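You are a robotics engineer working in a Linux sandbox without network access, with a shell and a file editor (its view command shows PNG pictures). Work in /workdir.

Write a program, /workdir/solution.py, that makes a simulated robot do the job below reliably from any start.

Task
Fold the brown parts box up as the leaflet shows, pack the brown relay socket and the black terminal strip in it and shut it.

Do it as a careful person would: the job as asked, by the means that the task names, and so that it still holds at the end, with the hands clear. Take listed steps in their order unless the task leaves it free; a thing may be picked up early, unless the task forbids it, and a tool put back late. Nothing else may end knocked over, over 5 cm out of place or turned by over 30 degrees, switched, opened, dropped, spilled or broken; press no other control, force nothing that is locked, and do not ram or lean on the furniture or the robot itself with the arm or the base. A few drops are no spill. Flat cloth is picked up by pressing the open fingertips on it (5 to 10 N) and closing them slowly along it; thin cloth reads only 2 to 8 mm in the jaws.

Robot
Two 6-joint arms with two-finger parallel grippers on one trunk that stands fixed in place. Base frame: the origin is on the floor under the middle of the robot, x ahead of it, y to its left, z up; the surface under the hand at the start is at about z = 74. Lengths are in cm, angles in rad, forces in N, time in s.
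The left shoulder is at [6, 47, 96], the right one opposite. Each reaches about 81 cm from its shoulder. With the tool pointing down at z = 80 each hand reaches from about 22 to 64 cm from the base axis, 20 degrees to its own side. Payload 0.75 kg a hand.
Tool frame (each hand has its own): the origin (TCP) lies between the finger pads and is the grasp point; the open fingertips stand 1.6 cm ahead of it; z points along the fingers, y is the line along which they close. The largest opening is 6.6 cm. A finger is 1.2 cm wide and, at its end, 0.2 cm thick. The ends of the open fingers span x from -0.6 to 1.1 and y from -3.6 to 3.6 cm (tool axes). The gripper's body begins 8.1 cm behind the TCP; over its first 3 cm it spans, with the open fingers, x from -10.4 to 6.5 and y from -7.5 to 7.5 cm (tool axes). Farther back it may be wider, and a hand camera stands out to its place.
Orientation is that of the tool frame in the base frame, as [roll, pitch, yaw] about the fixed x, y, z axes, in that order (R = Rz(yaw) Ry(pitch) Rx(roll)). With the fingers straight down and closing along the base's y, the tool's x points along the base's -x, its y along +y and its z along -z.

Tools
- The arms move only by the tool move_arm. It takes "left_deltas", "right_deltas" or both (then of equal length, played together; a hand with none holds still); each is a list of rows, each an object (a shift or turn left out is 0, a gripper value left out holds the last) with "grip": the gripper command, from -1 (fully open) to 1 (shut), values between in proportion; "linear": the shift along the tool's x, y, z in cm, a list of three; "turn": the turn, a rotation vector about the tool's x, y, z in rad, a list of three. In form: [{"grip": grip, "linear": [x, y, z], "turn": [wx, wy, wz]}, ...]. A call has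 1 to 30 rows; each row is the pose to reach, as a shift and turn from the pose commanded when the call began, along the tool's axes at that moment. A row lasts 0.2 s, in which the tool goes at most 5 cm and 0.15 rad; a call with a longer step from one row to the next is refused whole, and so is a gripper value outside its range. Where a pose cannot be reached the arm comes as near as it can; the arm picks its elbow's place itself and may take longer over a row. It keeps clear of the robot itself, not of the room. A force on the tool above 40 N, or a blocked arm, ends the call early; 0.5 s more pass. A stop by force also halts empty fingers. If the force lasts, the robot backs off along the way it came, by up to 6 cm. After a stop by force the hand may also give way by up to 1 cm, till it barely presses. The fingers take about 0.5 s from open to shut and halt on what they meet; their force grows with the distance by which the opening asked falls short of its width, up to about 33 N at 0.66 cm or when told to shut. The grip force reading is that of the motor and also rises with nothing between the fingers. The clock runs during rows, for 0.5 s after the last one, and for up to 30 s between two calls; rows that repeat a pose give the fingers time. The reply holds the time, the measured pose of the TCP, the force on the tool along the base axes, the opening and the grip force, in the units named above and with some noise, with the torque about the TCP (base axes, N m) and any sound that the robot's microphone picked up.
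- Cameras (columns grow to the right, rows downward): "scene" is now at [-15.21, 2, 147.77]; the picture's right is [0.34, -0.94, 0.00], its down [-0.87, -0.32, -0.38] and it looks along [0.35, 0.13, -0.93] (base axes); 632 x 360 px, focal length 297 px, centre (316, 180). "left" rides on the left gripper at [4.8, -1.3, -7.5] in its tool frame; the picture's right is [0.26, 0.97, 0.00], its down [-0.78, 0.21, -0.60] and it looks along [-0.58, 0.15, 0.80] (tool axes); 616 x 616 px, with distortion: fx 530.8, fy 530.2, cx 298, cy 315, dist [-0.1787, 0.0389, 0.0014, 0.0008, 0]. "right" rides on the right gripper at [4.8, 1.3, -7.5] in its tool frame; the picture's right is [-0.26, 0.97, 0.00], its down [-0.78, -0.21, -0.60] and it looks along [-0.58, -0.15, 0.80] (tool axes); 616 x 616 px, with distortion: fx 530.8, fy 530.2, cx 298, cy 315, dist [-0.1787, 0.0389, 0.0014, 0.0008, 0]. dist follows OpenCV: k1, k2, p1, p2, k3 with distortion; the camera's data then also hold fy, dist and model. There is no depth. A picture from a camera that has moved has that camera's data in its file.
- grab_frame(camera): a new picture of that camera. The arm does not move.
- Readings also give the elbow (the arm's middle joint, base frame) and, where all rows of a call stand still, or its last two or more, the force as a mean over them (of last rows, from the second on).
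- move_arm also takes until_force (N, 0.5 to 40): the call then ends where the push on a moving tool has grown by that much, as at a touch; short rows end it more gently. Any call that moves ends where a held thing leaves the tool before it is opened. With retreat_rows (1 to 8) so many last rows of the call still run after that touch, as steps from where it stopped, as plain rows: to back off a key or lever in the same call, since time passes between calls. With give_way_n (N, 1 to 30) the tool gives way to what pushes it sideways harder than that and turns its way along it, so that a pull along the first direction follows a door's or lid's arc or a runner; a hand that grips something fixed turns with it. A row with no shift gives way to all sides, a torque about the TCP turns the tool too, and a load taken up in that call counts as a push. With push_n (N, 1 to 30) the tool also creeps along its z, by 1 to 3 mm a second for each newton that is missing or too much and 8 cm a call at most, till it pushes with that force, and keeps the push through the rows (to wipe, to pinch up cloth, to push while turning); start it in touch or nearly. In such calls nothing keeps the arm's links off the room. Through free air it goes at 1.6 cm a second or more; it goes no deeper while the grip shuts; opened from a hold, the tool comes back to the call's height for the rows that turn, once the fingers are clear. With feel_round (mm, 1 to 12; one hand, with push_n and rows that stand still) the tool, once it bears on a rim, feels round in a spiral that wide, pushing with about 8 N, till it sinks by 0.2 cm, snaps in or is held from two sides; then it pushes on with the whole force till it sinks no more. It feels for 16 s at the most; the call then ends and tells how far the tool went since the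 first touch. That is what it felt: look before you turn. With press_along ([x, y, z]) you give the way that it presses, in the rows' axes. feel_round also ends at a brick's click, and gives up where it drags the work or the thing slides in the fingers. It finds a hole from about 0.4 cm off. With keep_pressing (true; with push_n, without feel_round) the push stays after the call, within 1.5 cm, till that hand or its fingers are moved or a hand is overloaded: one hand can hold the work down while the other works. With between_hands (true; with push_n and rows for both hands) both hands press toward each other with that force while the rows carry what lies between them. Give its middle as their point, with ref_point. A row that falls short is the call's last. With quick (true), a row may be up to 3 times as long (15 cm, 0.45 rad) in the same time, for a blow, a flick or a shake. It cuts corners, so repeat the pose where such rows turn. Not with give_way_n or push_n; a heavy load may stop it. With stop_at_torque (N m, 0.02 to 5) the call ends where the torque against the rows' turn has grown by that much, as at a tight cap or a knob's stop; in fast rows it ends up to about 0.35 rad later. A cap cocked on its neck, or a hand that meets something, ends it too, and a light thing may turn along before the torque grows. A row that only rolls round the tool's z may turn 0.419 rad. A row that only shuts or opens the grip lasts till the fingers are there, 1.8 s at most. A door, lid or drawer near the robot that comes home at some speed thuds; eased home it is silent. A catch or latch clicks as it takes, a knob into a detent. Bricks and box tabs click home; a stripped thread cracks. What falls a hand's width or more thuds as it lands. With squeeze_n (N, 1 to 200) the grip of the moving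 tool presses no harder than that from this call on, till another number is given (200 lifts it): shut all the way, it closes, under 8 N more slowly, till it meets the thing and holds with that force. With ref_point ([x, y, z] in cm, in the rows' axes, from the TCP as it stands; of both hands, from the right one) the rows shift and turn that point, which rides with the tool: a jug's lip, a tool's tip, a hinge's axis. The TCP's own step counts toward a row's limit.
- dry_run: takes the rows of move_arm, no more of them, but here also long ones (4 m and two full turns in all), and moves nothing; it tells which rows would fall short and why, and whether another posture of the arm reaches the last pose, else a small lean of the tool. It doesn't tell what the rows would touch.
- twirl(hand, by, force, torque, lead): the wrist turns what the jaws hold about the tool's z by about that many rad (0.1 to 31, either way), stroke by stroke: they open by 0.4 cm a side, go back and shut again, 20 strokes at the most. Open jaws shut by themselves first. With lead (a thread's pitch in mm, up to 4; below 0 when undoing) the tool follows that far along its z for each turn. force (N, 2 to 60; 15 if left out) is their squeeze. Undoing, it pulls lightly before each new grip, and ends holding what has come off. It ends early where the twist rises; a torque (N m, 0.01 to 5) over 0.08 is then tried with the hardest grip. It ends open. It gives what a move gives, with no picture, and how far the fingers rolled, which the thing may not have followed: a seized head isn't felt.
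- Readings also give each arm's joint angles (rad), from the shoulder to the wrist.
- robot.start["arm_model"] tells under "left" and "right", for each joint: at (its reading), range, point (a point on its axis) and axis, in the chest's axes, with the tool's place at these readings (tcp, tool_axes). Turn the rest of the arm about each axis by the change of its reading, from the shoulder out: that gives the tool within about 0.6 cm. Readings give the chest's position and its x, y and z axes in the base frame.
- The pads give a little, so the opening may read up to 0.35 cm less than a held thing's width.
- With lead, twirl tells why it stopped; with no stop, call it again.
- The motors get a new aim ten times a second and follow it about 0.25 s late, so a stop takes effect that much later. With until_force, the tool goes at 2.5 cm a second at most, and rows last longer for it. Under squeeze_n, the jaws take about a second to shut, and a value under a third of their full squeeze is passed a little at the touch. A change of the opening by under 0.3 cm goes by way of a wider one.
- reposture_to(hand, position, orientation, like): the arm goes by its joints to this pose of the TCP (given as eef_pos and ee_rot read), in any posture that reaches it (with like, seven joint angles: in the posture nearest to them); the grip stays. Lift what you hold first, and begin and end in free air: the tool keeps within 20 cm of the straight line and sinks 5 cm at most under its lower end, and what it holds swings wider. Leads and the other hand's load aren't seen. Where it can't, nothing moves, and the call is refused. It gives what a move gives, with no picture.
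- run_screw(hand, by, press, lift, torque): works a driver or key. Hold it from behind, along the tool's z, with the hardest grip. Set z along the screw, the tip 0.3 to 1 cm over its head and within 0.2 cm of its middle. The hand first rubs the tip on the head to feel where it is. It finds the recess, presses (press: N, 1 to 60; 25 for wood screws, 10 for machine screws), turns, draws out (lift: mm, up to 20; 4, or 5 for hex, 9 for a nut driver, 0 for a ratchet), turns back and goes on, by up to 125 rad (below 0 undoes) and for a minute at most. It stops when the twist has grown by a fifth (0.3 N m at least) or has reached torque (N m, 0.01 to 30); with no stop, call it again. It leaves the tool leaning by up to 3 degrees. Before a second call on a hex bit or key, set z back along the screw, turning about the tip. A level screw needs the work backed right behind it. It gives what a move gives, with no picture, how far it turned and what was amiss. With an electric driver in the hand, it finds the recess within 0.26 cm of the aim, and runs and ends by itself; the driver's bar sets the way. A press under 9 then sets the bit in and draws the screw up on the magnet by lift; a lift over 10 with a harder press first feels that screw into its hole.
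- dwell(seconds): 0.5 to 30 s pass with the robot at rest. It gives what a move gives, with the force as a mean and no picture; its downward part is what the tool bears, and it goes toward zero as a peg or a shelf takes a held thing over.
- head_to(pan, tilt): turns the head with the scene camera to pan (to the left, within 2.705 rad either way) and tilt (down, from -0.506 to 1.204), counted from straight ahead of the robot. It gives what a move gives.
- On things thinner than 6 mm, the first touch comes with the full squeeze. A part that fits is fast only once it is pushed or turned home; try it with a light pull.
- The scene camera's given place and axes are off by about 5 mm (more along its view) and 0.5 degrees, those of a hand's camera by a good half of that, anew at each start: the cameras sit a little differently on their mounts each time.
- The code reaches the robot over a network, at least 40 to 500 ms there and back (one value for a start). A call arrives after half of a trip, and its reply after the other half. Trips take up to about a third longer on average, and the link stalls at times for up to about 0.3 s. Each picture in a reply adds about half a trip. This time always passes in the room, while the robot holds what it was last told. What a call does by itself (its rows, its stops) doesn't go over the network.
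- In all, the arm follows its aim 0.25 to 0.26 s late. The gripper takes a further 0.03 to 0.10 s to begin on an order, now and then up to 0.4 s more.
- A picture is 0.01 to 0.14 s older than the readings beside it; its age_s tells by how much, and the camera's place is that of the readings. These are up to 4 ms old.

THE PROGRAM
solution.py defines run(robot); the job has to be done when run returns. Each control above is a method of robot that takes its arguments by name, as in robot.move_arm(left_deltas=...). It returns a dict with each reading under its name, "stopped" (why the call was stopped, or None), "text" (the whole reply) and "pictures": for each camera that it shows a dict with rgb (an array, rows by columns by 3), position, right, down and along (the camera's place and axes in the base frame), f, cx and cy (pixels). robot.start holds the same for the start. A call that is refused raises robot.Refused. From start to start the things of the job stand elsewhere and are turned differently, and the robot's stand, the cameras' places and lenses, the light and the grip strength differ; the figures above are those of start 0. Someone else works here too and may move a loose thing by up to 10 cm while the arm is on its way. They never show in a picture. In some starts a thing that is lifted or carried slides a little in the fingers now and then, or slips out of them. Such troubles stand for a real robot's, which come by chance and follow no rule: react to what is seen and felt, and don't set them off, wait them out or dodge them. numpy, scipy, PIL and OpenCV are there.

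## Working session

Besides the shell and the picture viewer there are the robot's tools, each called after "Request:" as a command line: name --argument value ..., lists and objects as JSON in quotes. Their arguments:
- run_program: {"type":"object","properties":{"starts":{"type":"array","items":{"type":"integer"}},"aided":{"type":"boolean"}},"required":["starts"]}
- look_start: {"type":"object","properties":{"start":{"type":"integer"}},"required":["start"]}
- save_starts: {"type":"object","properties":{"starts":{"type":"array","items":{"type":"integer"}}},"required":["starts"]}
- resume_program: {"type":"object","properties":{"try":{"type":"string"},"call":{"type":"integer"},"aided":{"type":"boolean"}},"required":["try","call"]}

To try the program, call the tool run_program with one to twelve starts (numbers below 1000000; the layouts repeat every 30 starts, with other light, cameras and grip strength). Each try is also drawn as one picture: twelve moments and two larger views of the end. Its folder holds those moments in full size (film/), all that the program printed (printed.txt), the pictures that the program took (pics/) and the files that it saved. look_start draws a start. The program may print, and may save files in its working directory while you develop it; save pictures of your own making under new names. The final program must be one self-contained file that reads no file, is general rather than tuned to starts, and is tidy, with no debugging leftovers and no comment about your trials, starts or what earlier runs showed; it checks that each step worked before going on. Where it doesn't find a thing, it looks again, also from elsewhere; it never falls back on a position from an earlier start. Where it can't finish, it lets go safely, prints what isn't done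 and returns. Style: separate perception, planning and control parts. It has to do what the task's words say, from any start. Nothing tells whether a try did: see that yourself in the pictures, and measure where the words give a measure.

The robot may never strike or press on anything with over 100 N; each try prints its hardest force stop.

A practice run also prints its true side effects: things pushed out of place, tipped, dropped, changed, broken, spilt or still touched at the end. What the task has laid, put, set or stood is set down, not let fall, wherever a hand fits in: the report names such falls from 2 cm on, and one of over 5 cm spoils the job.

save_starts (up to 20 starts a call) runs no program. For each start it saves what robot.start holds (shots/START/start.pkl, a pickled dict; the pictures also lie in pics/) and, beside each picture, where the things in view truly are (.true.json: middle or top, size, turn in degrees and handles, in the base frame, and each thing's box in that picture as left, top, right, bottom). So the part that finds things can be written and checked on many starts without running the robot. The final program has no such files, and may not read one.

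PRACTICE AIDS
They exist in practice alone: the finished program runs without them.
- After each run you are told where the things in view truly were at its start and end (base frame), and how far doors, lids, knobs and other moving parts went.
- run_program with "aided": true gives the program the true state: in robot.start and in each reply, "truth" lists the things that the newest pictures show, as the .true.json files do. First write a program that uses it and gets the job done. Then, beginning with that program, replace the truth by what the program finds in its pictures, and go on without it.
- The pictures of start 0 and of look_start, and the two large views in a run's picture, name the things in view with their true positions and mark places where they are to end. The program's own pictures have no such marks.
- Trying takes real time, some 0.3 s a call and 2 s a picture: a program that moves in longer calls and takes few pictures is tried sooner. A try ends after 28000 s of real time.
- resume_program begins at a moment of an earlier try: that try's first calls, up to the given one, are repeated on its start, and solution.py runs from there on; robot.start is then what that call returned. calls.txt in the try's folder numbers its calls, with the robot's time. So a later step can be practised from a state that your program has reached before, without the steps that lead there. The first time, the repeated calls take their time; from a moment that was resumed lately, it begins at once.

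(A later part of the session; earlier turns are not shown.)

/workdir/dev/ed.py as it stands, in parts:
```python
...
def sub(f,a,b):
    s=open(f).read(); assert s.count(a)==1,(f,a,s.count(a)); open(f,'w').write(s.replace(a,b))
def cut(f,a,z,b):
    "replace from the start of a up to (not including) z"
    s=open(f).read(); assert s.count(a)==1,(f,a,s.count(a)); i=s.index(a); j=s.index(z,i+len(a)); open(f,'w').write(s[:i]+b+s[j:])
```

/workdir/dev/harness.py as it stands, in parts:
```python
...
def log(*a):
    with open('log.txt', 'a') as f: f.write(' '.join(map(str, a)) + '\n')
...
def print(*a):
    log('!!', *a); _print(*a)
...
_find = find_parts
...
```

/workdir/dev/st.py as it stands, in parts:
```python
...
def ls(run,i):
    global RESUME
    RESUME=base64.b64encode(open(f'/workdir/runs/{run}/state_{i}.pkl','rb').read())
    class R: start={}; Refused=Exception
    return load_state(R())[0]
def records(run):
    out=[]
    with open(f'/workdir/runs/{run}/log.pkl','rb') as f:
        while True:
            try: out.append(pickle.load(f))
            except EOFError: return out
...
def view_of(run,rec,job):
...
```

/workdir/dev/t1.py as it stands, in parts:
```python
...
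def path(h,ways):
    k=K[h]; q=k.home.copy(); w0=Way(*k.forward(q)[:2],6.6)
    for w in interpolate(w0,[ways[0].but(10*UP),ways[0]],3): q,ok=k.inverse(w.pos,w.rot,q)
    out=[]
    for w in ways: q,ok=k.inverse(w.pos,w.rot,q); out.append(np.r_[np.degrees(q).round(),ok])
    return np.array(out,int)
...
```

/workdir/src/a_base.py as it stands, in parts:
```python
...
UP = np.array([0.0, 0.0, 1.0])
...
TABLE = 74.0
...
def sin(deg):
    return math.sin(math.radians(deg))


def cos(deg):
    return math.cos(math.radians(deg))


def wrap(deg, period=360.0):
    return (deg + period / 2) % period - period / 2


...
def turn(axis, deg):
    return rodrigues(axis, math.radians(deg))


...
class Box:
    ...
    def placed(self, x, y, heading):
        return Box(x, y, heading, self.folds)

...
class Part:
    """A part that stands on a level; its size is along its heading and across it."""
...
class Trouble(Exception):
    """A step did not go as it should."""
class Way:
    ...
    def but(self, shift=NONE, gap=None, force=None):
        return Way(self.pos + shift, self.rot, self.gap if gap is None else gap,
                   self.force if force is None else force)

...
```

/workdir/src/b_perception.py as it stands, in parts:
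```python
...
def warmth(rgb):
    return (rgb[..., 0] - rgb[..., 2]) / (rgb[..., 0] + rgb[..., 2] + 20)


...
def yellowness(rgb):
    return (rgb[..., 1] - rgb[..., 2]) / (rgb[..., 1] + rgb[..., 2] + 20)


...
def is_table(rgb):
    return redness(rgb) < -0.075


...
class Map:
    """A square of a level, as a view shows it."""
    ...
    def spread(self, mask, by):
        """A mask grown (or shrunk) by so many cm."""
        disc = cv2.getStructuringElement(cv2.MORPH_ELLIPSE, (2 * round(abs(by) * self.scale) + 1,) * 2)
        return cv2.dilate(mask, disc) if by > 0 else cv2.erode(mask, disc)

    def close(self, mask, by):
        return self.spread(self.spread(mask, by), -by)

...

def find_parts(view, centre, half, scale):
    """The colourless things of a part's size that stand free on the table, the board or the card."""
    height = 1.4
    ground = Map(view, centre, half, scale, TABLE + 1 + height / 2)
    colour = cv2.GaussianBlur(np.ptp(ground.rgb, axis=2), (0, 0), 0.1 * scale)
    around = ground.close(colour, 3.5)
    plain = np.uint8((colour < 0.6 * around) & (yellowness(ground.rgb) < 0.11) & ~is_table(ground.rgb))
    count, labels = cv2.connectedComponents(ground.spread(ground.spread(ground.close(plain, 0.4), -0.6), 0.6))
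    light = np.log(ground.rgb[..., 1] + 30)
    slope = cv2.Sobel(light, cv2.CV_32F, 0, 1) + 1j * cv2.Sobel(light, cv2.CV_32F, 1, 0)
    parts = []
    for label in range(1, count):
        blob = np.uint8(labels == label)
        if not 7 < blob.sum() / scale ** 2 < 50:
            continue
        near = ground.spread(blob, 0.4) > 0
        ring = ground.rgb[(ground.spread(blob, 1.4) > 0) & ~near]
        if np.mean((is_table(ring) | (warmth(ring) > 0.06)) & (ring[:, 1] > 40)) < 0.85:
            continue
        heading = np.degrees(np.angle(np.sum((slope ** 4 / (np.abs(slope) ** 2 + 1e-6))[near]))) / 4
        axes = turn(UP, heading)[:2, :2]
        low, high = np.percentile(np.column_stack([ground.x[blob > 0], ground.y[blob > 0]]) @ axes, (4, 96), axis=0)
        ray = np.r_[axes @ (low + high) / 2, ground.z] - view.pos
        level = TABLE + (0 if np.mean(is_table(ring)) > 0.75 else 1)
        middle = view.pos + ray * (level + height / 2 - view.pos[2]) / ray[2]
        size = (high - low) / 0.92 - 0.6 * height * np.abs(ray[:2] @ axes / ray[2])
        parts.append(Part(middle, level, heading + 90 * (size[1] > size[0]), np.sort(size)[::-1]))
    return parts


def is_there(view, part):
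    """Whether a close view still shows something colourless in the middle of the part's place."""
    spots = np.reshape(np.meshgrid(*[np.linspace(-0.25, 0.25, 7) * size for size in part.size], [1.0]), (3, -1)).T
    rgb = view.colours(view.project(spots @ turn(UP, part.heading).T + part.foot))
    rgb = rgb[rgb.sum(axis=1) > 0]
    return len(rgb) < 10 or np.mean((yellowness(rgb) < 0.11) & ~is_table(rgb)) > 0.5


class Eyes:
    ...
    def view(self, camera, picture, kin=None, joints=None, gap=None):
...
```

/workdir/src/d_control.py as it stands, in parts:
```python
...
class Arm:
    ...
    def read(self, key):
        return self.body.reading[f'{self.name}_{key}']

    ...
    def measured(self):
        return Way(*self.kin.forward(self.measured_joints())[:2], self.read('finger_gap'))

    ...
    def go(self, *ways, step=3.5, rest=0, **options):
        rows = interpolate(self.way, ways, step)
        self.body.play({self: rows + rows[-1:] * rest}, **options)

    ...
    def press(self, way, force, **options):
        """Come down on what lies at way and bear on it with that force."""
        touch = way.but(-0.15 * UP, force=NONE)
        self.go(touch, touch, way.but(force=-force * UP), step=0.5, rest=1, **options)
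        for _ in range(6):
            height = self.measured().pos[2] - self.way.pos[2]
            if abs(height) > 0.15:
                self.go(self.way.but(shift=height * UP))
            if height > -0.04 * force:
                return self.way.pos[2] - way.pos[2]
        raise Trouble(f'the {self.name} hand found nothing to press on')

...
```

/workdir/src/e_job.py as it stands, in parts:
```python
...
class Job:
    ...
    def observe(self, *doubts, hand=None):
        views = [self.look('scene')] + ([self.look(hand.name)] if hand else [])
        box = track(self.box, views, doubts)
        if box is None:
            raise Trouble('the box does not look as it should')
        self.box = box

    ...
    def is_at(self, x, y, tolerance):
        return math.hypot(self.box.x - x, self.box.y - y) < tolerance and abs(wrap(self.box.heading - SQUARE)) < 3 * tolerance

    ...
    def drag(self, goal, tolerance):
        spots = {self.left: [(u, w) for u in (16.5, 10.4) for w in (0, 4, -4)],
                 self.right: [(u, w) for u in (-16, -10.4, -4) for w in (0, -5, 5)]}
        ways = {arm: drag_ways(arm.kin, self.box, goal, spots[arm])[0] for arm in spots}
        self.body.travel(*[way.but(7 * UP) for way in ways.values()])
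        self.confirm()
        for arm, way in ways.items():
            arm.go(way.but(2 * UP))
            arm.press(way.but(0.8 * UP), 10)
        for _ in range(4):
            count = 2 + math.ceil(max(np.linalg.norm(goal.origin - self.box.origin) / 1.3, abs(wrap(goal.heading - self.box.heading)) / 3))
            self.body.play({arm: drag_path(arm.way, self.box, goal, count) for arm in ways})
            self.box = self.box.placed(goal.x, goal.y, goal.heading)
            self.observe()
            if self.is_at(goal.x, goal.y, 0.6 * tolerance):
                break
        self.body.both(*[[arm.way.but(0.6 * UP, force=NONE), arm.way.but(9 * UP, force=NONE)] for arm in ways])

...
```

View /workdir/tmp/s.png

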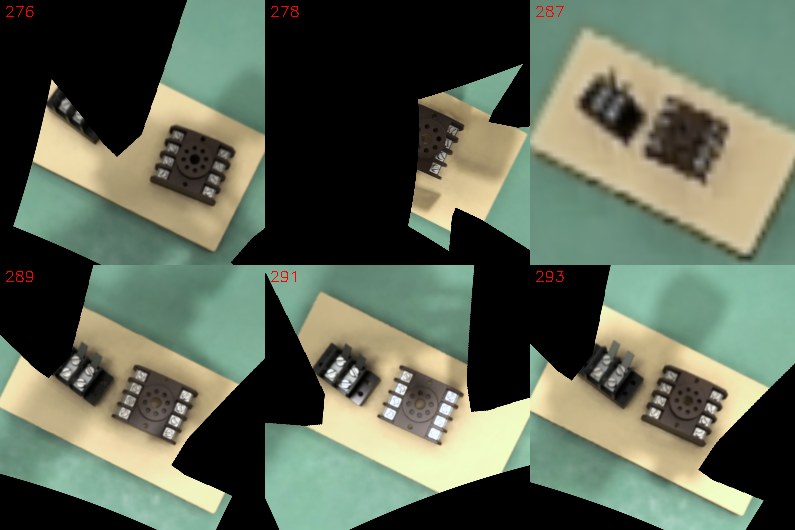

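```bash
cd /workdir && cut -c1-200 runs/054_start8/log.txt | head -30; grep drag runs/054_start8/moves.txt | head -24 | cut -c1-170; cat dev/pt.py | head -40; grep -h "probe" runs/054_start9/log.txt | cut -c1-170
```

```text
== 0 finding the blank call 2 t2
== 1 lining the blank up call 5 t7
#7 t12 confirm<drag (28.9-0.70,-5.2-0.29,67-0.1) 
#15 t24 drag<bring (29.7-0.64,-17.9-0.10,68-0.2) 
#17 t28 drag<bring (27.9-0.58,-18.5-0.03,69-0.0) 
!! lining the blank up: the right hand cannot reach
#24 t41 review (27.9-0.67,-18.7-0.03,69+0.1) 
#26 t46 confirm<drag (27.9-0.68,-18.7-0.08,69-0.0) 
#34 t57 drag<bring (30.3-0.69,-17.5-0.05,67+0.1) 
#36 t61 drag<bring (27.8-0.60,-19.3-0.01,70-0.3) 
!! lining the blank up: the right hand cannot reach
#43 t74 review (27.7-0.63,-19.4-0.07,70+0.0) 
#45 t80 confirm<drag (27.7-0.62,-19.4-0.08,70-0.1) 
#53 t91 drag<bring (30.5-0.61,-17.2-0.07,68+0.2) 
#55 t95 drag<bring (28.4-0.55,-19.4-0.07,71-0.3) 
#57 t99 drag<bring (30.7-0.67,-16.9-0.05,69+0.1) 
!! lining the blank up: the right hand cannot reach
#64 t112 review (30.3-0.64,-17.2-0.04,70-0.2) 
#66 t118 confirm<drag (30.3-0.65,-17.2-0.07,70-0.3) 
  >>[74] drag<bring stopped in row 3 (right hand): the force on the tool passed its limit at 40 N (the readings are from after the stop); the commanded pose is now the measured one
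!! lining the blank up: a move ended early: stopped in row 3 (right hand): the force on the tool passed its limit at 40 N (the readings are from after the stop); the commanded pose is now the measured
#83 t141 review (30.9-0.68,-17.6-0.04,71+0.3) 
!! Not done from 1 lining the blank up
6 drag<bring l tip[34.2  9.8 81.2] e[-0.52  0.05 -0.14] r[-0.1  0.2 -0.4] F[-2.5, 2.7, 1.3] g1.01 f0.0
6 drag<bring r tip[ 26.6 -22.   81.3] e[ 0.09  0.13 -0.01] r[ 0.3 -0.3  0.5] F[-2.0, -2.8, 0.5] g1.02 f0.0
8 drag<bring l tip[34.2  9.8 76. ] e[-0.5   0.04 -0.27] r[-0.1  0.2 -0.4] F[0.6, -1.0, 1.6] g1.01 f0.2
9 drag<bring l tip[34.  10.1 74.3] e[-0.65  0.35 -0.76] r[ 0.7  0.7 -0.4] F[0.8, -0.3, 5.1] g1.0 f0.0
10 drag<bring l tip[34.  10.1 74.3] e[-0.63  0.35 -0.03] r[ 0.9  0.6 -0.4] F[-5.9, 6.9, 23.1] g1.01 f0.2
11 drag<bring r tip[ 26.3 -22.2  76.4] e[-0.24 -0.04  0.07] r[-0.3 -0.1  0.5] F[0.9, 0.6, 1.1] g1.02 f0.0
12 drag<bring r tip[ 25.9 -22.6  74.9] e[-0.66 -0.45 -0.22] r[-0.8  0.7  1.1] F[0.2, -0.7, 2.0] g1.02 f0.1
13 drag<bring r tip[ 25.8 -22.7  74.2] e[-0.75 -0.57 -0.69] r[-1.2  1.   1. ] F[-0.4, -0.2, 1.4] g1.02 f0.0
14 drag<bring l tip[34.7 -2.6 74.3] e[ 0.17 -0.13 -0.03] r[-0.3 -0.1  0.4] F[1.0, 1.0, 14.5] g0.99 f0.1
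14 drag<bring r tip[ 39.2 -35.6  74.3] e[-0.29 -0.68 -0.6 ] r[-0.4  1.2 -0.4] F[-3.0, -0.7, 1.9] g1.02 f0.1
16 drag<bring l tip[32.5 -3.1 74.3] e[-1.07 -0.53  0.  ] r[-0.2  0.6 -0.4] F[-0.4, -4.4, 8.3] g1.03 f1.4
16 drag<bring r tip[ 50.  -30.9  73.9] e[-0.56 -0.13 -0.96] r[-0.4  0.8 -0.2] F[-2.3, -0.9, 2.2] g1.06 f0.7
17 drag<bring l tip[32.5 -3.1 74.3] e[-1.07 -0.53  0.  ] r[-0.2  0.6 -0.4] F[-0.4, -4.4, 8.3] g1.03 f1.4
17 drag<bring r tip[ 50.  -30.9  73.9] e[-0.56 -0.13 -0.96] r[-0.4  0.8 -0.2] F[-2.3, -0.9, 2.2] g1.06 f0.7
25 drag<bring l tip[32.6 -3.4 81.2] e[-0.49 -0.07 -0.11] r[-0.2  0.  -0.4] F[-4.1, 6.6, -0.5] g1.03 f0.1
25 drag<bring r tip[ 26.3 -35.6  81. ] e[ 0.1  -0.12 -0.27] r[ 0.   0.1 -0.4] F[1.0, -0.3, 1.3] g1.01 f0.0
27 drag<bring l tip[32.6 -3.3 76.3] e[-0.48  0.06 -0.02] r[-0.   0.  -0.4] F[0.7, -0.9, 1.5] g1.03 f0.0
28 drag<bring l tip[32.5 -3.  74.3] e[-0.63  0.32 -0.79] r[ 1.   0.5 -0.5] F[-1.8, 1.5, 6.5] g1.03 f0.1
29 drag<bring l tip[32.5 -3.  74.3] e[-0.61  0.3  -0.02] r[ 1.   0.5 -0.5] F[-1.8, 3.4, 19.6] g1.02 f0.1
30 drag<bring r tip[ 26.1 -35.7  76.3] e[-0.1  -0.19  0.03] r[ 0.   0.1 -0.4] F[1.2, 0.0, 1.9] g1.01 f0.1
31 drag<bring r tip[ 25.6 -36.   74.9] e[-0.6  -0.49 -0.22] r[-0.3  0.7 -0.4] F[1.8, 0.2, -2.1] g1.01 f0.1
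32 drag<bring r tip[ 25.4 -36.   74.5] e[-0.76 -0.54 -0.38] r[-0.5  1.1 -0.3] F[0.5, -1.5, 1.1] g1.01 f0.0
33 drag<bring l tip[35.5 -1.8 74.3] e[ 0.98  0.59 -0.  ] r[ 0.5 -0.6  0.4] F[-0.7, 6.5, 11.2] g0.99 f0.1
33 drag<bring r tip[ 39.2 -35.1  74.2] e[-0.27 -0.09 -0.64] r[-0.3  0.5 -0.1] F[0.0, 0.3, 1.8] g1.01 f0.0
import sys,glob,pickle,json,time
for f in ('src/a_base.py','src/b_perception.py'): exec(open('/workdir/'+f).read())
exec(open('/workdir/dev/wrap.py').read().split('class Spy')[0])
def load(f): return pickle.load(open(f,'rb'))
def mkview(eyes,D,st):
    cam=D['cam']
    if cam=='scene': return eyes.view(cam,D['pic'])
    K=Kinematics(st['arm_model'][cam]); rd=D['read']
    q=K.inverse(np.array(rd[cam+'_eef_pos']),Rotation.from_euler('xyz',rd[cam+'_ee_rot']).as_matrix(),np.array(rd[cam+'_joint angles'])[JOINTS])[0]
    return eyes.view(cam,D['pic'],K,q,rd[cam+'_finger_gap'])
def tbox(T):
    t=T['brown parts box']; b=Box(t['centre'][0],t['centre'][1],wrap(t['yaw']-90))
    for n,x in T.items():
        if n[16:] in TN: b.folds[TN[n[16:]]]=x['now']
    return b
def draw(view,box,reach=0.6,S=500,crop=True):
    im=np.clip(view.rgb,0,255).astype(np.uint8); k=1; o=np.zeros(2)
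    if view.camera=='scene':
        c=view.project(box.at(-6,0,3)).astype(int); o=np.array([np.clip(c[0]-100,0,432),np.clip(c[1]-100,0,160)]); im=im[o[1]:o[1]+200,o[0]:o[0]+200]
    k=S/im.shape[0]; im=cv2.resize(im,(S,S),interpolation=cv2.INTER_CUBIC)
    e=Edges(view,box,reach); fr=OUTLINE.frames(box); P=np.einsum('nij,nj->ni',fr[0][e.panel],e.flat)+fr[1][e.panel]
    for p,f,r,s in zip((view.project(P)-o+.5)*k,e.found,e.rim,e.support):
        cv2.circle(im,tuple(int(v*4) for v in p),8,(0,0,255) if f and r else (0,255,255) if f else (255,0,0) if s<0 else (255,255,255),-1,cv2.LINE_AA,2)
    return im if view.camera=='scene' else np.rot90(im,2).copy()
def montage(ims,n=3,tags=None):
    ims=list(ims)
    for im,t in zip(ims,tags or []): cv2.putText(im,str(t),(4,18),0,0.6,(255,0,0),2)
    while len(ims)%n: ims.append(ims[0]*0)
    cv2.imwrite('/workdir/tmp/s.png',np.vstack([np.hstack(ims[i:i+n]) for i in range(0,len(ims),n)])[...,::-1])
   probe#373 r e[-0.2  0.  -0.2] F[-3.7, 0.4, 1.0] (35.5,-9.8,87,t0) ba28 li30 fl54 wN89 wF89 sN90 sF91 eNb86 eFb88
   probe#375 r e[ 0.  -0.1 -0.3] F[-1.9, -4.9, 0.9] (35.5,-9.8,87,t0) ba85 li38 fl54 wN89 wF89 sN90 sF91 eNb89 eFb89
   probe#377 r e[-0.1 -0.2 -0.1] F[-1.0, -3.0, -1.2] (35.5,-9.8,87,t0) ba90 li59 fl53 wN89 wF90 sN90 sF91 eNb90 eFb90
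   probe#379 r e[ 0. -0.  0.] F[0.1, -3.1, -0.1] (35.5,-9.8,87,t0) ba90 li59 fl53 wN89 wF90 sN90 sF91 eNb90 eFb90
   probe#382 l e[-0.   0.1 -0.2] F[-2.9, 4.1, 0.2] (35.5,-9.6,87,t0) ba90 li57 fl53 wN89 wF90 sN90 sF91 eNb90 eFb90
   probe#384 r e[0.1 0.3 0.4] F[-3.6, -6.2, 6.9] (35.6,-9.2,87,t0) ba90 li53 fl97 wN89 wF90 sN90 sF91 eNb90 eFb90
   probe#386 r e[0.1 0.1 0.4] F[-3.4, -4.9, 8.2] (35.6,-9.2,87,t0) ba90 li71 fl97 wN89 wF89 sN90 sF91 eNb90 eFb90
   probe#388 r e[0.1 0.1 0. ] F[2.6, -0.6, 6.0] (35.6,-9.2,87,t0) ba87 li80 fl97 wN89 wF89 sN90 sF91 eNb89 eFb90
   probe#390 r e[-0.2 -0.1 -0.4] F[4.9, 0.7, 2.7] (35.3,-9.4,86,t0) ba87 li82 fl97 wN89 wF89 sN90 sF91 eNb89 eFb90
   probe#392 r e[-0.2 -0.1 -0.3] F[1.2, -0.5, 0.2] (35.3,-9.7,87,t0) ba87 li82 fl96 wN89 wF89 sN90 sF91 eNb89 eFb90
   probe#394 r e[-0.1 -0.1 -0.2] F[0.3, -0.2, -0.5] (35.3,-9.8,87,t0) ba87 li82 fl93 wN89 wF89 sN90 sF91 eNb89 eFb90
   probe#396 r e[-0.2 -0.2 -0.4] F[-3.0, -1.6, 3.1] (35.3,-9.7,87,t0) ba88 li95 fl85 wN89 wF89 sN90 sF91 eNb90 eFb90
   probe#398 l e[-0.2 -0.1 -0.2] F[-3.1, 2.8, 2.8] (35.3,-9.7,87,t0) ba88 li95 fl85 wN89 wF89 sN90 sF91 eNb90 eFb90
   probe#400 l e[-0.2 -0.  -0.5] F[-1.6, 1.4, 9.8] (35.3,-9.7,87,t0) ba88 li95 fl85 wN89 wF89 sN90 sF91 eNb90 eFb90
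   probe#402 l e[-0.2 -0.1 -0. ] F[-3.6, 7.2, 19.8] (35.3,-9.7,87,t0) ba88 li95 fl85 wN89 wF89 sN90 sF91 eNb90 eFb90
   probe#405 r e[-0.   0.1  0.1] F[3.6, 3.2, -0.7] (35.3,-9.8,87,t0) ba88 li95 fl85 wN89 wF89 sN90 sF91 eNb90 eFb90
```

```bash
cd /workdir && python3 - <<'E'
exec(open('/workdir/dev/ed.py').read())
print(A,B,P,C,J)
cut(C,"        for _ in range(6):\n            height","        raise Trouble(f'the {self.name} hand found nothing",'''        for _ in range(8):
            height, borne = self.measured().pos[2] - self.way.pos[2], self.read('wrist_force')[2] > 0.3 * force
            if abs(height) > 0.15 or not borne:
                self.go(self.way.but(shift=(height if borne else min(height, -0.3)) * UP))
            if borne and height > -0.04 * force:
                return
''')
sub(J,'''        for _ in range(4):
            count = 2''','''        for _ in range(4):
            count = 2''')
sub(J,'''            self.box = self.box.placed(goal.x, goal.y, goal.heading)
            self.observe()
            if self.is_at(goal.x, goal.y, 0.6 * tolerance):
                break
''','''            self.box = self.box.placed(goal.x, goal.y, goal.heading)
            self.observe()
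            if self.is_at(goal.x, goal.y, 0.6 * tolerance) or not self.is_at(goal.x, goal.y, 4):
                break
''')
E
cat dev/ed.py; grep -n "press(" src/*.py; sed -n '/def press/,/def lift/p' src/d_control.py; grep -h "drag<bring (" runs/05[24]*/log.txt | cut -c1-80 | head -50
```

```text
/workdir/src/a_base.py /workdir/src/b_perception.py /workdir/src/c_planning.py /workdir/src/d_control.py /workdir/src/e_job.py
A,B,P,C,J=['/workdir/src/'+n for n in ('a_base.py','b_perception.py','c_planning.py','d_control.py','e_job.py')]
def sub(f,a,b):
    s=open(f).read(); assert s.count(a)==1,(f,a,s.count(a)); open(f,'w').write(s.replace(a,b))
def cut(f,a,z,b):
    "replace from the start of a up to (not including) z"
    s=open(f).read(); assert s.count(a)==1,(f,a,s.count(a)); i=s.index(a); j=s.index(z,i+len(a)); open(f,'w').write(s[:i]+b+s[j:])
src/d_control.py:116:    def press(self, way, force, **options):
src/e_job.py:138:        arm.press(way, force)
src/e_job.py:167:            arm.press(way.but(0.8 * UP), 10)
src/e_job.py:232:        arm.press(down.but(0.1 * UP), 15)
src/e_job.py:336:            left.press(top, 18)
src/e_job.py:372:            self.left.press(ledge(self.box, 6.6, 5.9), 14)
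src/e_job.py:522:        left.press(top, 10)
    def press(self, way, force, **options):
        """Come down on what lies at way and bear on it with that force."""
        touch = way.but(-0.15 * UP, force=NONE)
        self.go(touch, touch, way.but(force=-force * UP), step=0.5, rest=1, **options)
        for _ in range(8):
            height, borne = self.measured().pos[2] - self.way.pos[2], self.read('wrist_force')[2] > 0.3 * force
            if abs(height) > 0.15 or not borne:
                self.go(self.way.but(shift=(height if borne else min(height, -0.3)) * UP))
            if borne and height > -0.04 * force:
                return
        raise Trouble(f'the {self.name} hand found nothing to press on')

    def lift(self, by=9):
#16 t24 drag<bring (34.6+0.10,-17.3-0.71,85-0.3) 
#18 t27 drag<bring (34.6+0.16,-18.0-0.75,89+0.3) 
#16 t23 drag<bring (35.7-0.02,-18.5+0.18,89+0.6) 
#18 t26 drag<bring (34.7-0.09,-19.1+0.18,89+0.3) 
#15 t23 drag<bring (34.0+1.39,-19.5+0.02,94-0.3) 
#17 t25 drag<bring (33.7+1.38,-19.1-0.02,92+0.3) 
#87 t140 drag<bring (34.8-0.02,-19.1-0.29,91-0.5) 
#15 t23 drag<bring (32.1-0.54,-18.9+0.52,77-0.5) 
#17 t26 drag<bring (32.6-0.59,-19.7+0.47,84-0.0) 
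#19 t29 drag<bring (35.6-0.61,-18.8+0.45,87+0.3) 
#67 t112 drag<bring (35.2+0.07,-18.8-0.06,88+0.4) 
#69 t115 drag<bring (34.7+0.15,-18.9-0.03,89+0.3) 
#15 t23 drag<bring (34.9+0.92,-21.8-0.37,93+0.6) 
#17 t26 drag<bring (33.6+0.86,-21.2-0.34,90+0.7) 
#64 t105 drag<bring (34.2+0.32,-22.4-0.06,90-0.4) 
#16 t25 drag<bring (34.4+1.53,-17.5-1.07,89+0.5) 
#18 t28 drag<bring (32.8+1.56,-18.0-1.26,90+1.0) 
#66 t118 drag<bring (35.3-0.17,-19.0+0.05,90+0.4) 
#68 t120 drag<bring (34.4-0.16,-19.0+0.01,90+0.3) 
#16 t26 drag<bring (34.7+0.17,-19.8+0.38,93-0.1) 
#18 t28 drag<bring (34.4+0.11,-19.4+0.41,90-0.1) 
#15 t23 drag<bring (33.6+1.35,-19.5-0.05,92+0.5) 
#63 t102 drag<bring (34.9-0.00,-19.0-0.21,91+0.3) 
#15 t23 drag<bring (33.7-0.57,-18.9+0.44,82-0.5) 
#17 t26 drag<bring (33.3-0.53,-19.3+0.43,84+0.0) 
#19 t29 drag<bring (34.9-0.53,-19.5+0.50,89-0.2) 
#15 t24 drag<bring (35.0+0.95,-22.0-0.19,93+0.8) 
#17 t26 drag<bring (33.7+0.93,-21.3-0.29,90+0.9) 
#15 t24 drag<bring (29.7-0.64,-17.9-0.10,68-0.2) 
#17 t28 drag<bring (27.9-0.58,-18.5-0.03,69-0.0) 
#34 t57 drag<bring (30.3-0.69,-17.5-0.05,67+0.1) 
#36 t61 drag<bring (27.8-0.60,-19.3-0.01,70-0.3) 
#53 t91 drag<bring (30.5-0.61,-17.2-0.07,68+0.2) 
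#55 t95 drag<bring (28.4-0.55,-19.4-0.07,71-0.3) 
#57 t99 drag<bring (30.7-0.67,-16.9-0.05,69+0.1) 
#16 t25 drag<bring (34.5+1.55,-17.4-1.14,89+0.9) 
#18 t28 drag<bring (32.8+1.53,-18.0-1.25,90+1.2) 
#66 t118 drag<bring (35.3-0.13,-19.0+0.01,91-0.5) 
#68 t121 drag<bring (34.5-0.19,-18.9-0.06,91-0.7) 
```

```bash
cd /workdir && python3 - <<'E'
exec(open('/workdir/dev/ed.py').read())
cut(B,"def find_parts(","def is_there(",'''def split(ground, blob, solid):
    """A blob too large for one part, cut in two along the line that crosses the fewest solid cells."""
    if blob.sum() < 34 * ground.scale ** 2:
        return [blob]
    cuts = []
    for angle in range(0, 180, 10):
        along = ground.x * cos(angle) + ground.y * sin(angle)
        cuts += [(np.sum(np.abs(along[blob & solid] - at) < 0.3), along > at)
                 for at in np.percentile(along[blob], np.arange(28, 73, 2))]
    crossed, beyond = min(cuts, key=lambda cut: cut[0])
    return [blob & beyond, blob & ~beyond] if crossed < 0.6 * 3.6 * ground.scale ** 2 else [blob]


def find_parts(view, centre, half, scale):
    """The colourless things of a part's size that stand free on the table, the board or the card."""
    height = 1.4
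    ground = Map(view, centre, half, scale, TABLE + 1 + height / 2)
    colour = cv2.GaussianBlur(np.ptp(ground.rgb, axis=2), (0, 0), 0.1 * scale)
    seen = ground.spread(np.uint8(ground.rgb.any(axis=2)), -0.2) > 0
    plain = (colour < 0.6 * ground.close(colour, 5)) & (yellowness(ground.rgb) < 0.11) & ~is_table(ground.rgb) & seen
    count, labels = cv2.connectedComponents(ground.spread(ground.spread(ground.close(np.uint8(plain), 0.4), -0.6), 0.6))
    blobs = [labels == label for label in range(1, count) if 7 < np.sum(labels == label) / scale ** 2 < 70]
    taken = ground.spread(np.uint8(sum(blobs, np.zeros(labels.shape))), 0.4) > 0
    light = np.log(ground.rgb[..., 1] + 30)
    slope = cv2.Sobel(light, cv2.CV_32F, 0, 1) + 1j * cv2.Sobel(light, cv2.CV_32F, 1, 0)
    parts = []
    for blob in [piece for blob in blobs for piece in split(ground, blob, plain)]:
        near = ground.spread(np.uint8(blob), 0.4) > 0
        ring = ground.rgb[(ground.spread(np.uint8(blob), 1.4) > 0) & ~taken]
        if np.mean((is_table(ring) | (warmth(ring) > 0.06)) & (ring[:, 1] > 40)) < 0.85:
            continue
        heading = np.degrees(np.angle(np.sum((slope ** 4 / (np.abs(slope) ** 2 + 1e-6))[near]))) / 4
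        axes = turn(UP, heading)[:2, :2]
        low, high = np.percentile(np.column_stack([ground.x[blob], ground.y[blob]]) @ axes, (4, 96), axis=0)
        ray = np.r_[axes @ (low + high) / 2, ground.z] - view.pos
        level = TABLE + (0 if np.mean(is_table(ring)) > 0.75 else 1)
        middle = view.pos + ray * (level + height / 2 - view.pos[2]) / ray[2]
        size = (high - low) / 0.92 - 0.6 * height * np.abs(ray[:2] @ axes / ray[2])
        parts.append(Part(middle, level, heading + 90 * (size[1] > size[0]), np.sort(size)[::-1]))
    return parts


''')
E
cat > tmp/q5.py <<'E'
import sys; sys.path.insert(0,'/workdir/dev')
import st
from st import *
for run in sys.argv[1:]:
    try: job=ls(run,12)
    except FileNotFoundError: continue
    R=[r for r in records(run) if r['kind']=='look']; print(run); k=0
    for i,r in enumerate(R):
        if not (r['where'].startswith('examine') or r['where'].startswith('loose_parts') and R[i-1]['n']==r['n']-1): continue
        k+=1
        if k>6: break
        v=view_of(run,r,job); T={k:x for k,x in r['T'].items() if 'socket' in k or 'strip' in k}
        if r['cam']=='scene': ps=st._find(v,(45,10),42,4); last=ps
        else: ps=st._find(v,np.mean([x['centre'] for x in T.values() if x['centre'][1]>-2],axis=0),11,12)
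        out=[]
        for p in ps:
            kk=min(T,key=lambda k:np.linalg.norm(p.foot[:2]-T[k]['centre'][:2])); d=p.foot[:2]-T[kk]['centre'][:2]
            out.append(f"{kk[6:9]}{d.round(1)}h{wrap(p.heading-T[kk]['yaw'],90):.0f}z{p.foot[2]:.0f}s{p.size.round(1)}" if np.linalg.norm(d)<3 else f'?{p.foot.round(0)}')
        print('  ',r['n'],r['cam'],*out)
E
python3 tmp/q5.py 054_start21 054_start9 054_start6 054_start4 054_start29 052_start24 052_start17
```

```text
054_start21
   274 scene rel[0.3 0. ]h4z75s[5.2 4.9] ter[-0.   0.1]h-1z75s[4.9 3.1]
   276 left rel[0.5 0.1]h1z75s[5.2 4.3]
   287 scene ter[0.4 0.4]h-2z75s[3.8 3.1] rel[0.5 1. ]h-4z75s[7.1 4.2]
   289 left rel[0.4 0.1]h1z75s[5.3 4.6]
   291 left rel[0.3 0.1]h1z75s[5.2 4.8]
   293 left rel[0.3 0.1]h-0z75s[5.2 4.5]
054_start9
   328 scene
   330 left ter[-0.   0.2]h-0z75s[4.9 3. ]
   349 scene
   351 left rel[-0.2  0.1]h0z75s[5.2 4.6]
054_start6
   270 scene
   272 left rel[ 0.6 -0.2]h-0z75s[5.1 4.4]
   290 scene
   292 left ter[ 0.4 -0. ]h-2z75s[4.7 3.3]
054_start4
   286 scene ?[ 73. -32.  75.]
   288 left ter[0.2 0.2]h-0z75s[4.9 3. ]
   310 scene
   312 left rel[0.1 0.3]h0z75s[5.2 4.7]
054_start29
   298 scene
   300 left ter[ 0.3 -0.1]h0z75s[4.8 2.9]
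   320 scene
   322 left rel[ 0.2 -0.1]h1z75s[5.1 4.6]
052_start24
   285 scene rel[0.4 0. ]h6z75s[4.9 2.9] ter[0.4 0.5]h-2z75s[3.5 3.4]
   287 left rel[ 0.7 -0.1]h-0z75s[5.3 4.8]
   304 scene rel[0.1 0. ]h5z75s[5.  3.5] ter[0.5 0.6]h-2z75s[3.6 3.2]
   306 left ter[ 0.6 -0. ]h-0z75s[4.9 3.3]
052_start17
   267 scene ter[ 0.6 -0.5]h-0z75s[3.  2.1] rel[ 0.4 -0.4]h1z75s[4.7 3.2]
   269 left ter[ 0.2 -0.4]h0z75s[4.8 3.1]
   286 scene ter[-0.8 -0.6]h-1z75s[3.  2.3] rel[ 0.4 -0.4]h3z75s[4.6 3.2]
   288 left rel[ 0.3 -0.5]h-0z75s[5.2 4.7]
   302 scene ter[-1.  -0.6]h-1z75s[3.1 2.1] rel[ 0.2 -0.5]h4z75s[5.  3.3]
   304 left rel[ 0.2 -0.4]h0z75s[5.2 4.6]
```

```bash
cd /workdir && sed -i 's/ground.close(colour, 5))/ground.close(colour, 3.5))/' src/b_perception.py && python3 tmp/q5.py 054_start21 054_start9 054_start6 052_start24 052_start17; grep -h "parts#" runs/054_start9/log.txt runs/052_start24/log.txt runs/052_start17/log.txt
```

```text
054_start21
   274 scene rel[0.1 0. ]h3z75s[5.1 4.5] ter[-0.   0.1]h-1z75s[4.9 3.1]
   276 left rel[0.5 0.1]h1z75s[5.2 4.3]
   287 scene ter[0.3 0.4]h-2z75s[4. 3.] rel[0.5 1.1]h-6z75s[6.8 4.1]
   289 left rel[0.4 0.1]h1z75s[5.3 4.6]
   291 left rel[0.3 0.1]h1z75s[5.2 4.8]
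   293 left rel[0.4 0.1]h-0z75s[5.2 4.4]
054_start9
   328 scene
   330 left ter[-0.   0.2]h-0z75s[4.9 3. ]
   349 scene
   351 left rel[-0.2  0.1]h0z75s[5.2 4.6]
054_start6
   270 scene ?[ 84. -30.  75.]
   272 left rel[ 0.6 -0.2]h-0z75s[5.1 4.4]
   290 scene ?[ 84. -30.  75.]
   292 left ter[ 0.4 -0. ]h-2z75s[4.7 3.3]
052_start24
   285 scene rel[ 0.4 -0.1]h8z75s[4.7 2.9] ter[0.4 0.5]h-2z75s[3.5 3.4]
   287 left rel[ 0.8 -0.1]h-0z75s[5.3 4.6]
   304 scene rel[0.1 0. ]h5z75s[5.  3.4] ter[0.6 0.6]h-0z75s[3.6 3. ]
   306 left ter[ 0.6 -0. ]h-0z75s[4.9 3.3]
052_start17
   267 scene ter[ 0.6 -0.5]h-0z75s[2.9 2.1] rel[ 0.4 -0.4]h-0z75s[4.6 3.2]
   269 left ter[ 0.2 -0.4]h0z75s[4.8 3.1]
   286 scene ter[-0.8 -0.6]h-1z75s[3.  2.3] rel[ 0.4 -0.4]h3z75s[4.6 3.2]
   288 left rel[ 0.3 -0.5]h-0z75s[5.2 4.7]
   302 scene ter[-1.  -0.6]h-1z75s[3.1 2.1] rel[ 0.2 -0.6]h6z75s[4.8 3.3]
   304 left rel[ 0.2 -0.4]h0z75s[5.2 4.6]
  parts#328 scene rel[-0.  -0.1]h1z75s[5.  3.2] ter[0.2 0.2]h-3z75s[3.1 1.8]
  parts#330 left ?[37. 11. 74.] rel[-0.4 -1.3]h18z75s[5.5 4.6] ter[-0.   0.2]h-0z75s[4.9 2.9]
  parts#349 scene ter[-0.4  0. ]h2z75s[3.2 1.9] rel[-0.  -0.1]h2z75s[5.  3.2]
  parts#351 left ?[31. 20. 75.] rel[-0.2  0.1]h0z75s[5.2 4.6]
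  parts#285 scene rel[ 0.4 -0.1]h8z75s[4.7 2.9] ter[0.4 0.5]h-2z75s[3.5 3.4]
  parts#287 left ?[42. 13. 74.] rel[ 0.8 -0.1]h-0z75s[5.3 4.6]
  parts#304 scene rel[0.1 0. ]h5z75s[5.  3.4] ter[0.6 0.6]h-0z75s[3.6 3. ]
  parts#306 left ?[48. 24. 75.] ter[ 0.6 -0.1]h-0z75s[4.9 3.3] ?[55. 39. 74.]
  parts#267 scene ter[ 0.6 -0.5]h-0z75s[2.9 2.1] rel[ 0.4 -0.4]h-0z75s[4.6 3.2]
  parts#269 left ?[35. 17. 74.] ter[ 0.2 -0.4]h0z75s[4.8 3.1]
  parts#286 scene ter[-0.8 -0.6]h-1z75s[3.  2.3] rel[ 0.4 -0.4]h3z75s[4.6 3.2]
  parts#288 left ?[41. 27. 75.] rel[ 0.3 -0.5]h-0z75s[5.2 4.7] ?[47. 43. 74.]
  parts#302 scene ter[-1.  -0.6]h-1z75s[3.1 2.1] rel[ 0.2 -0.6]h6z75s[4.8 3.3]
  parts#304 left ?[37. 20. 75.] rel[ 0.2 -0.4]h0z75s[5.2 4.6]
```

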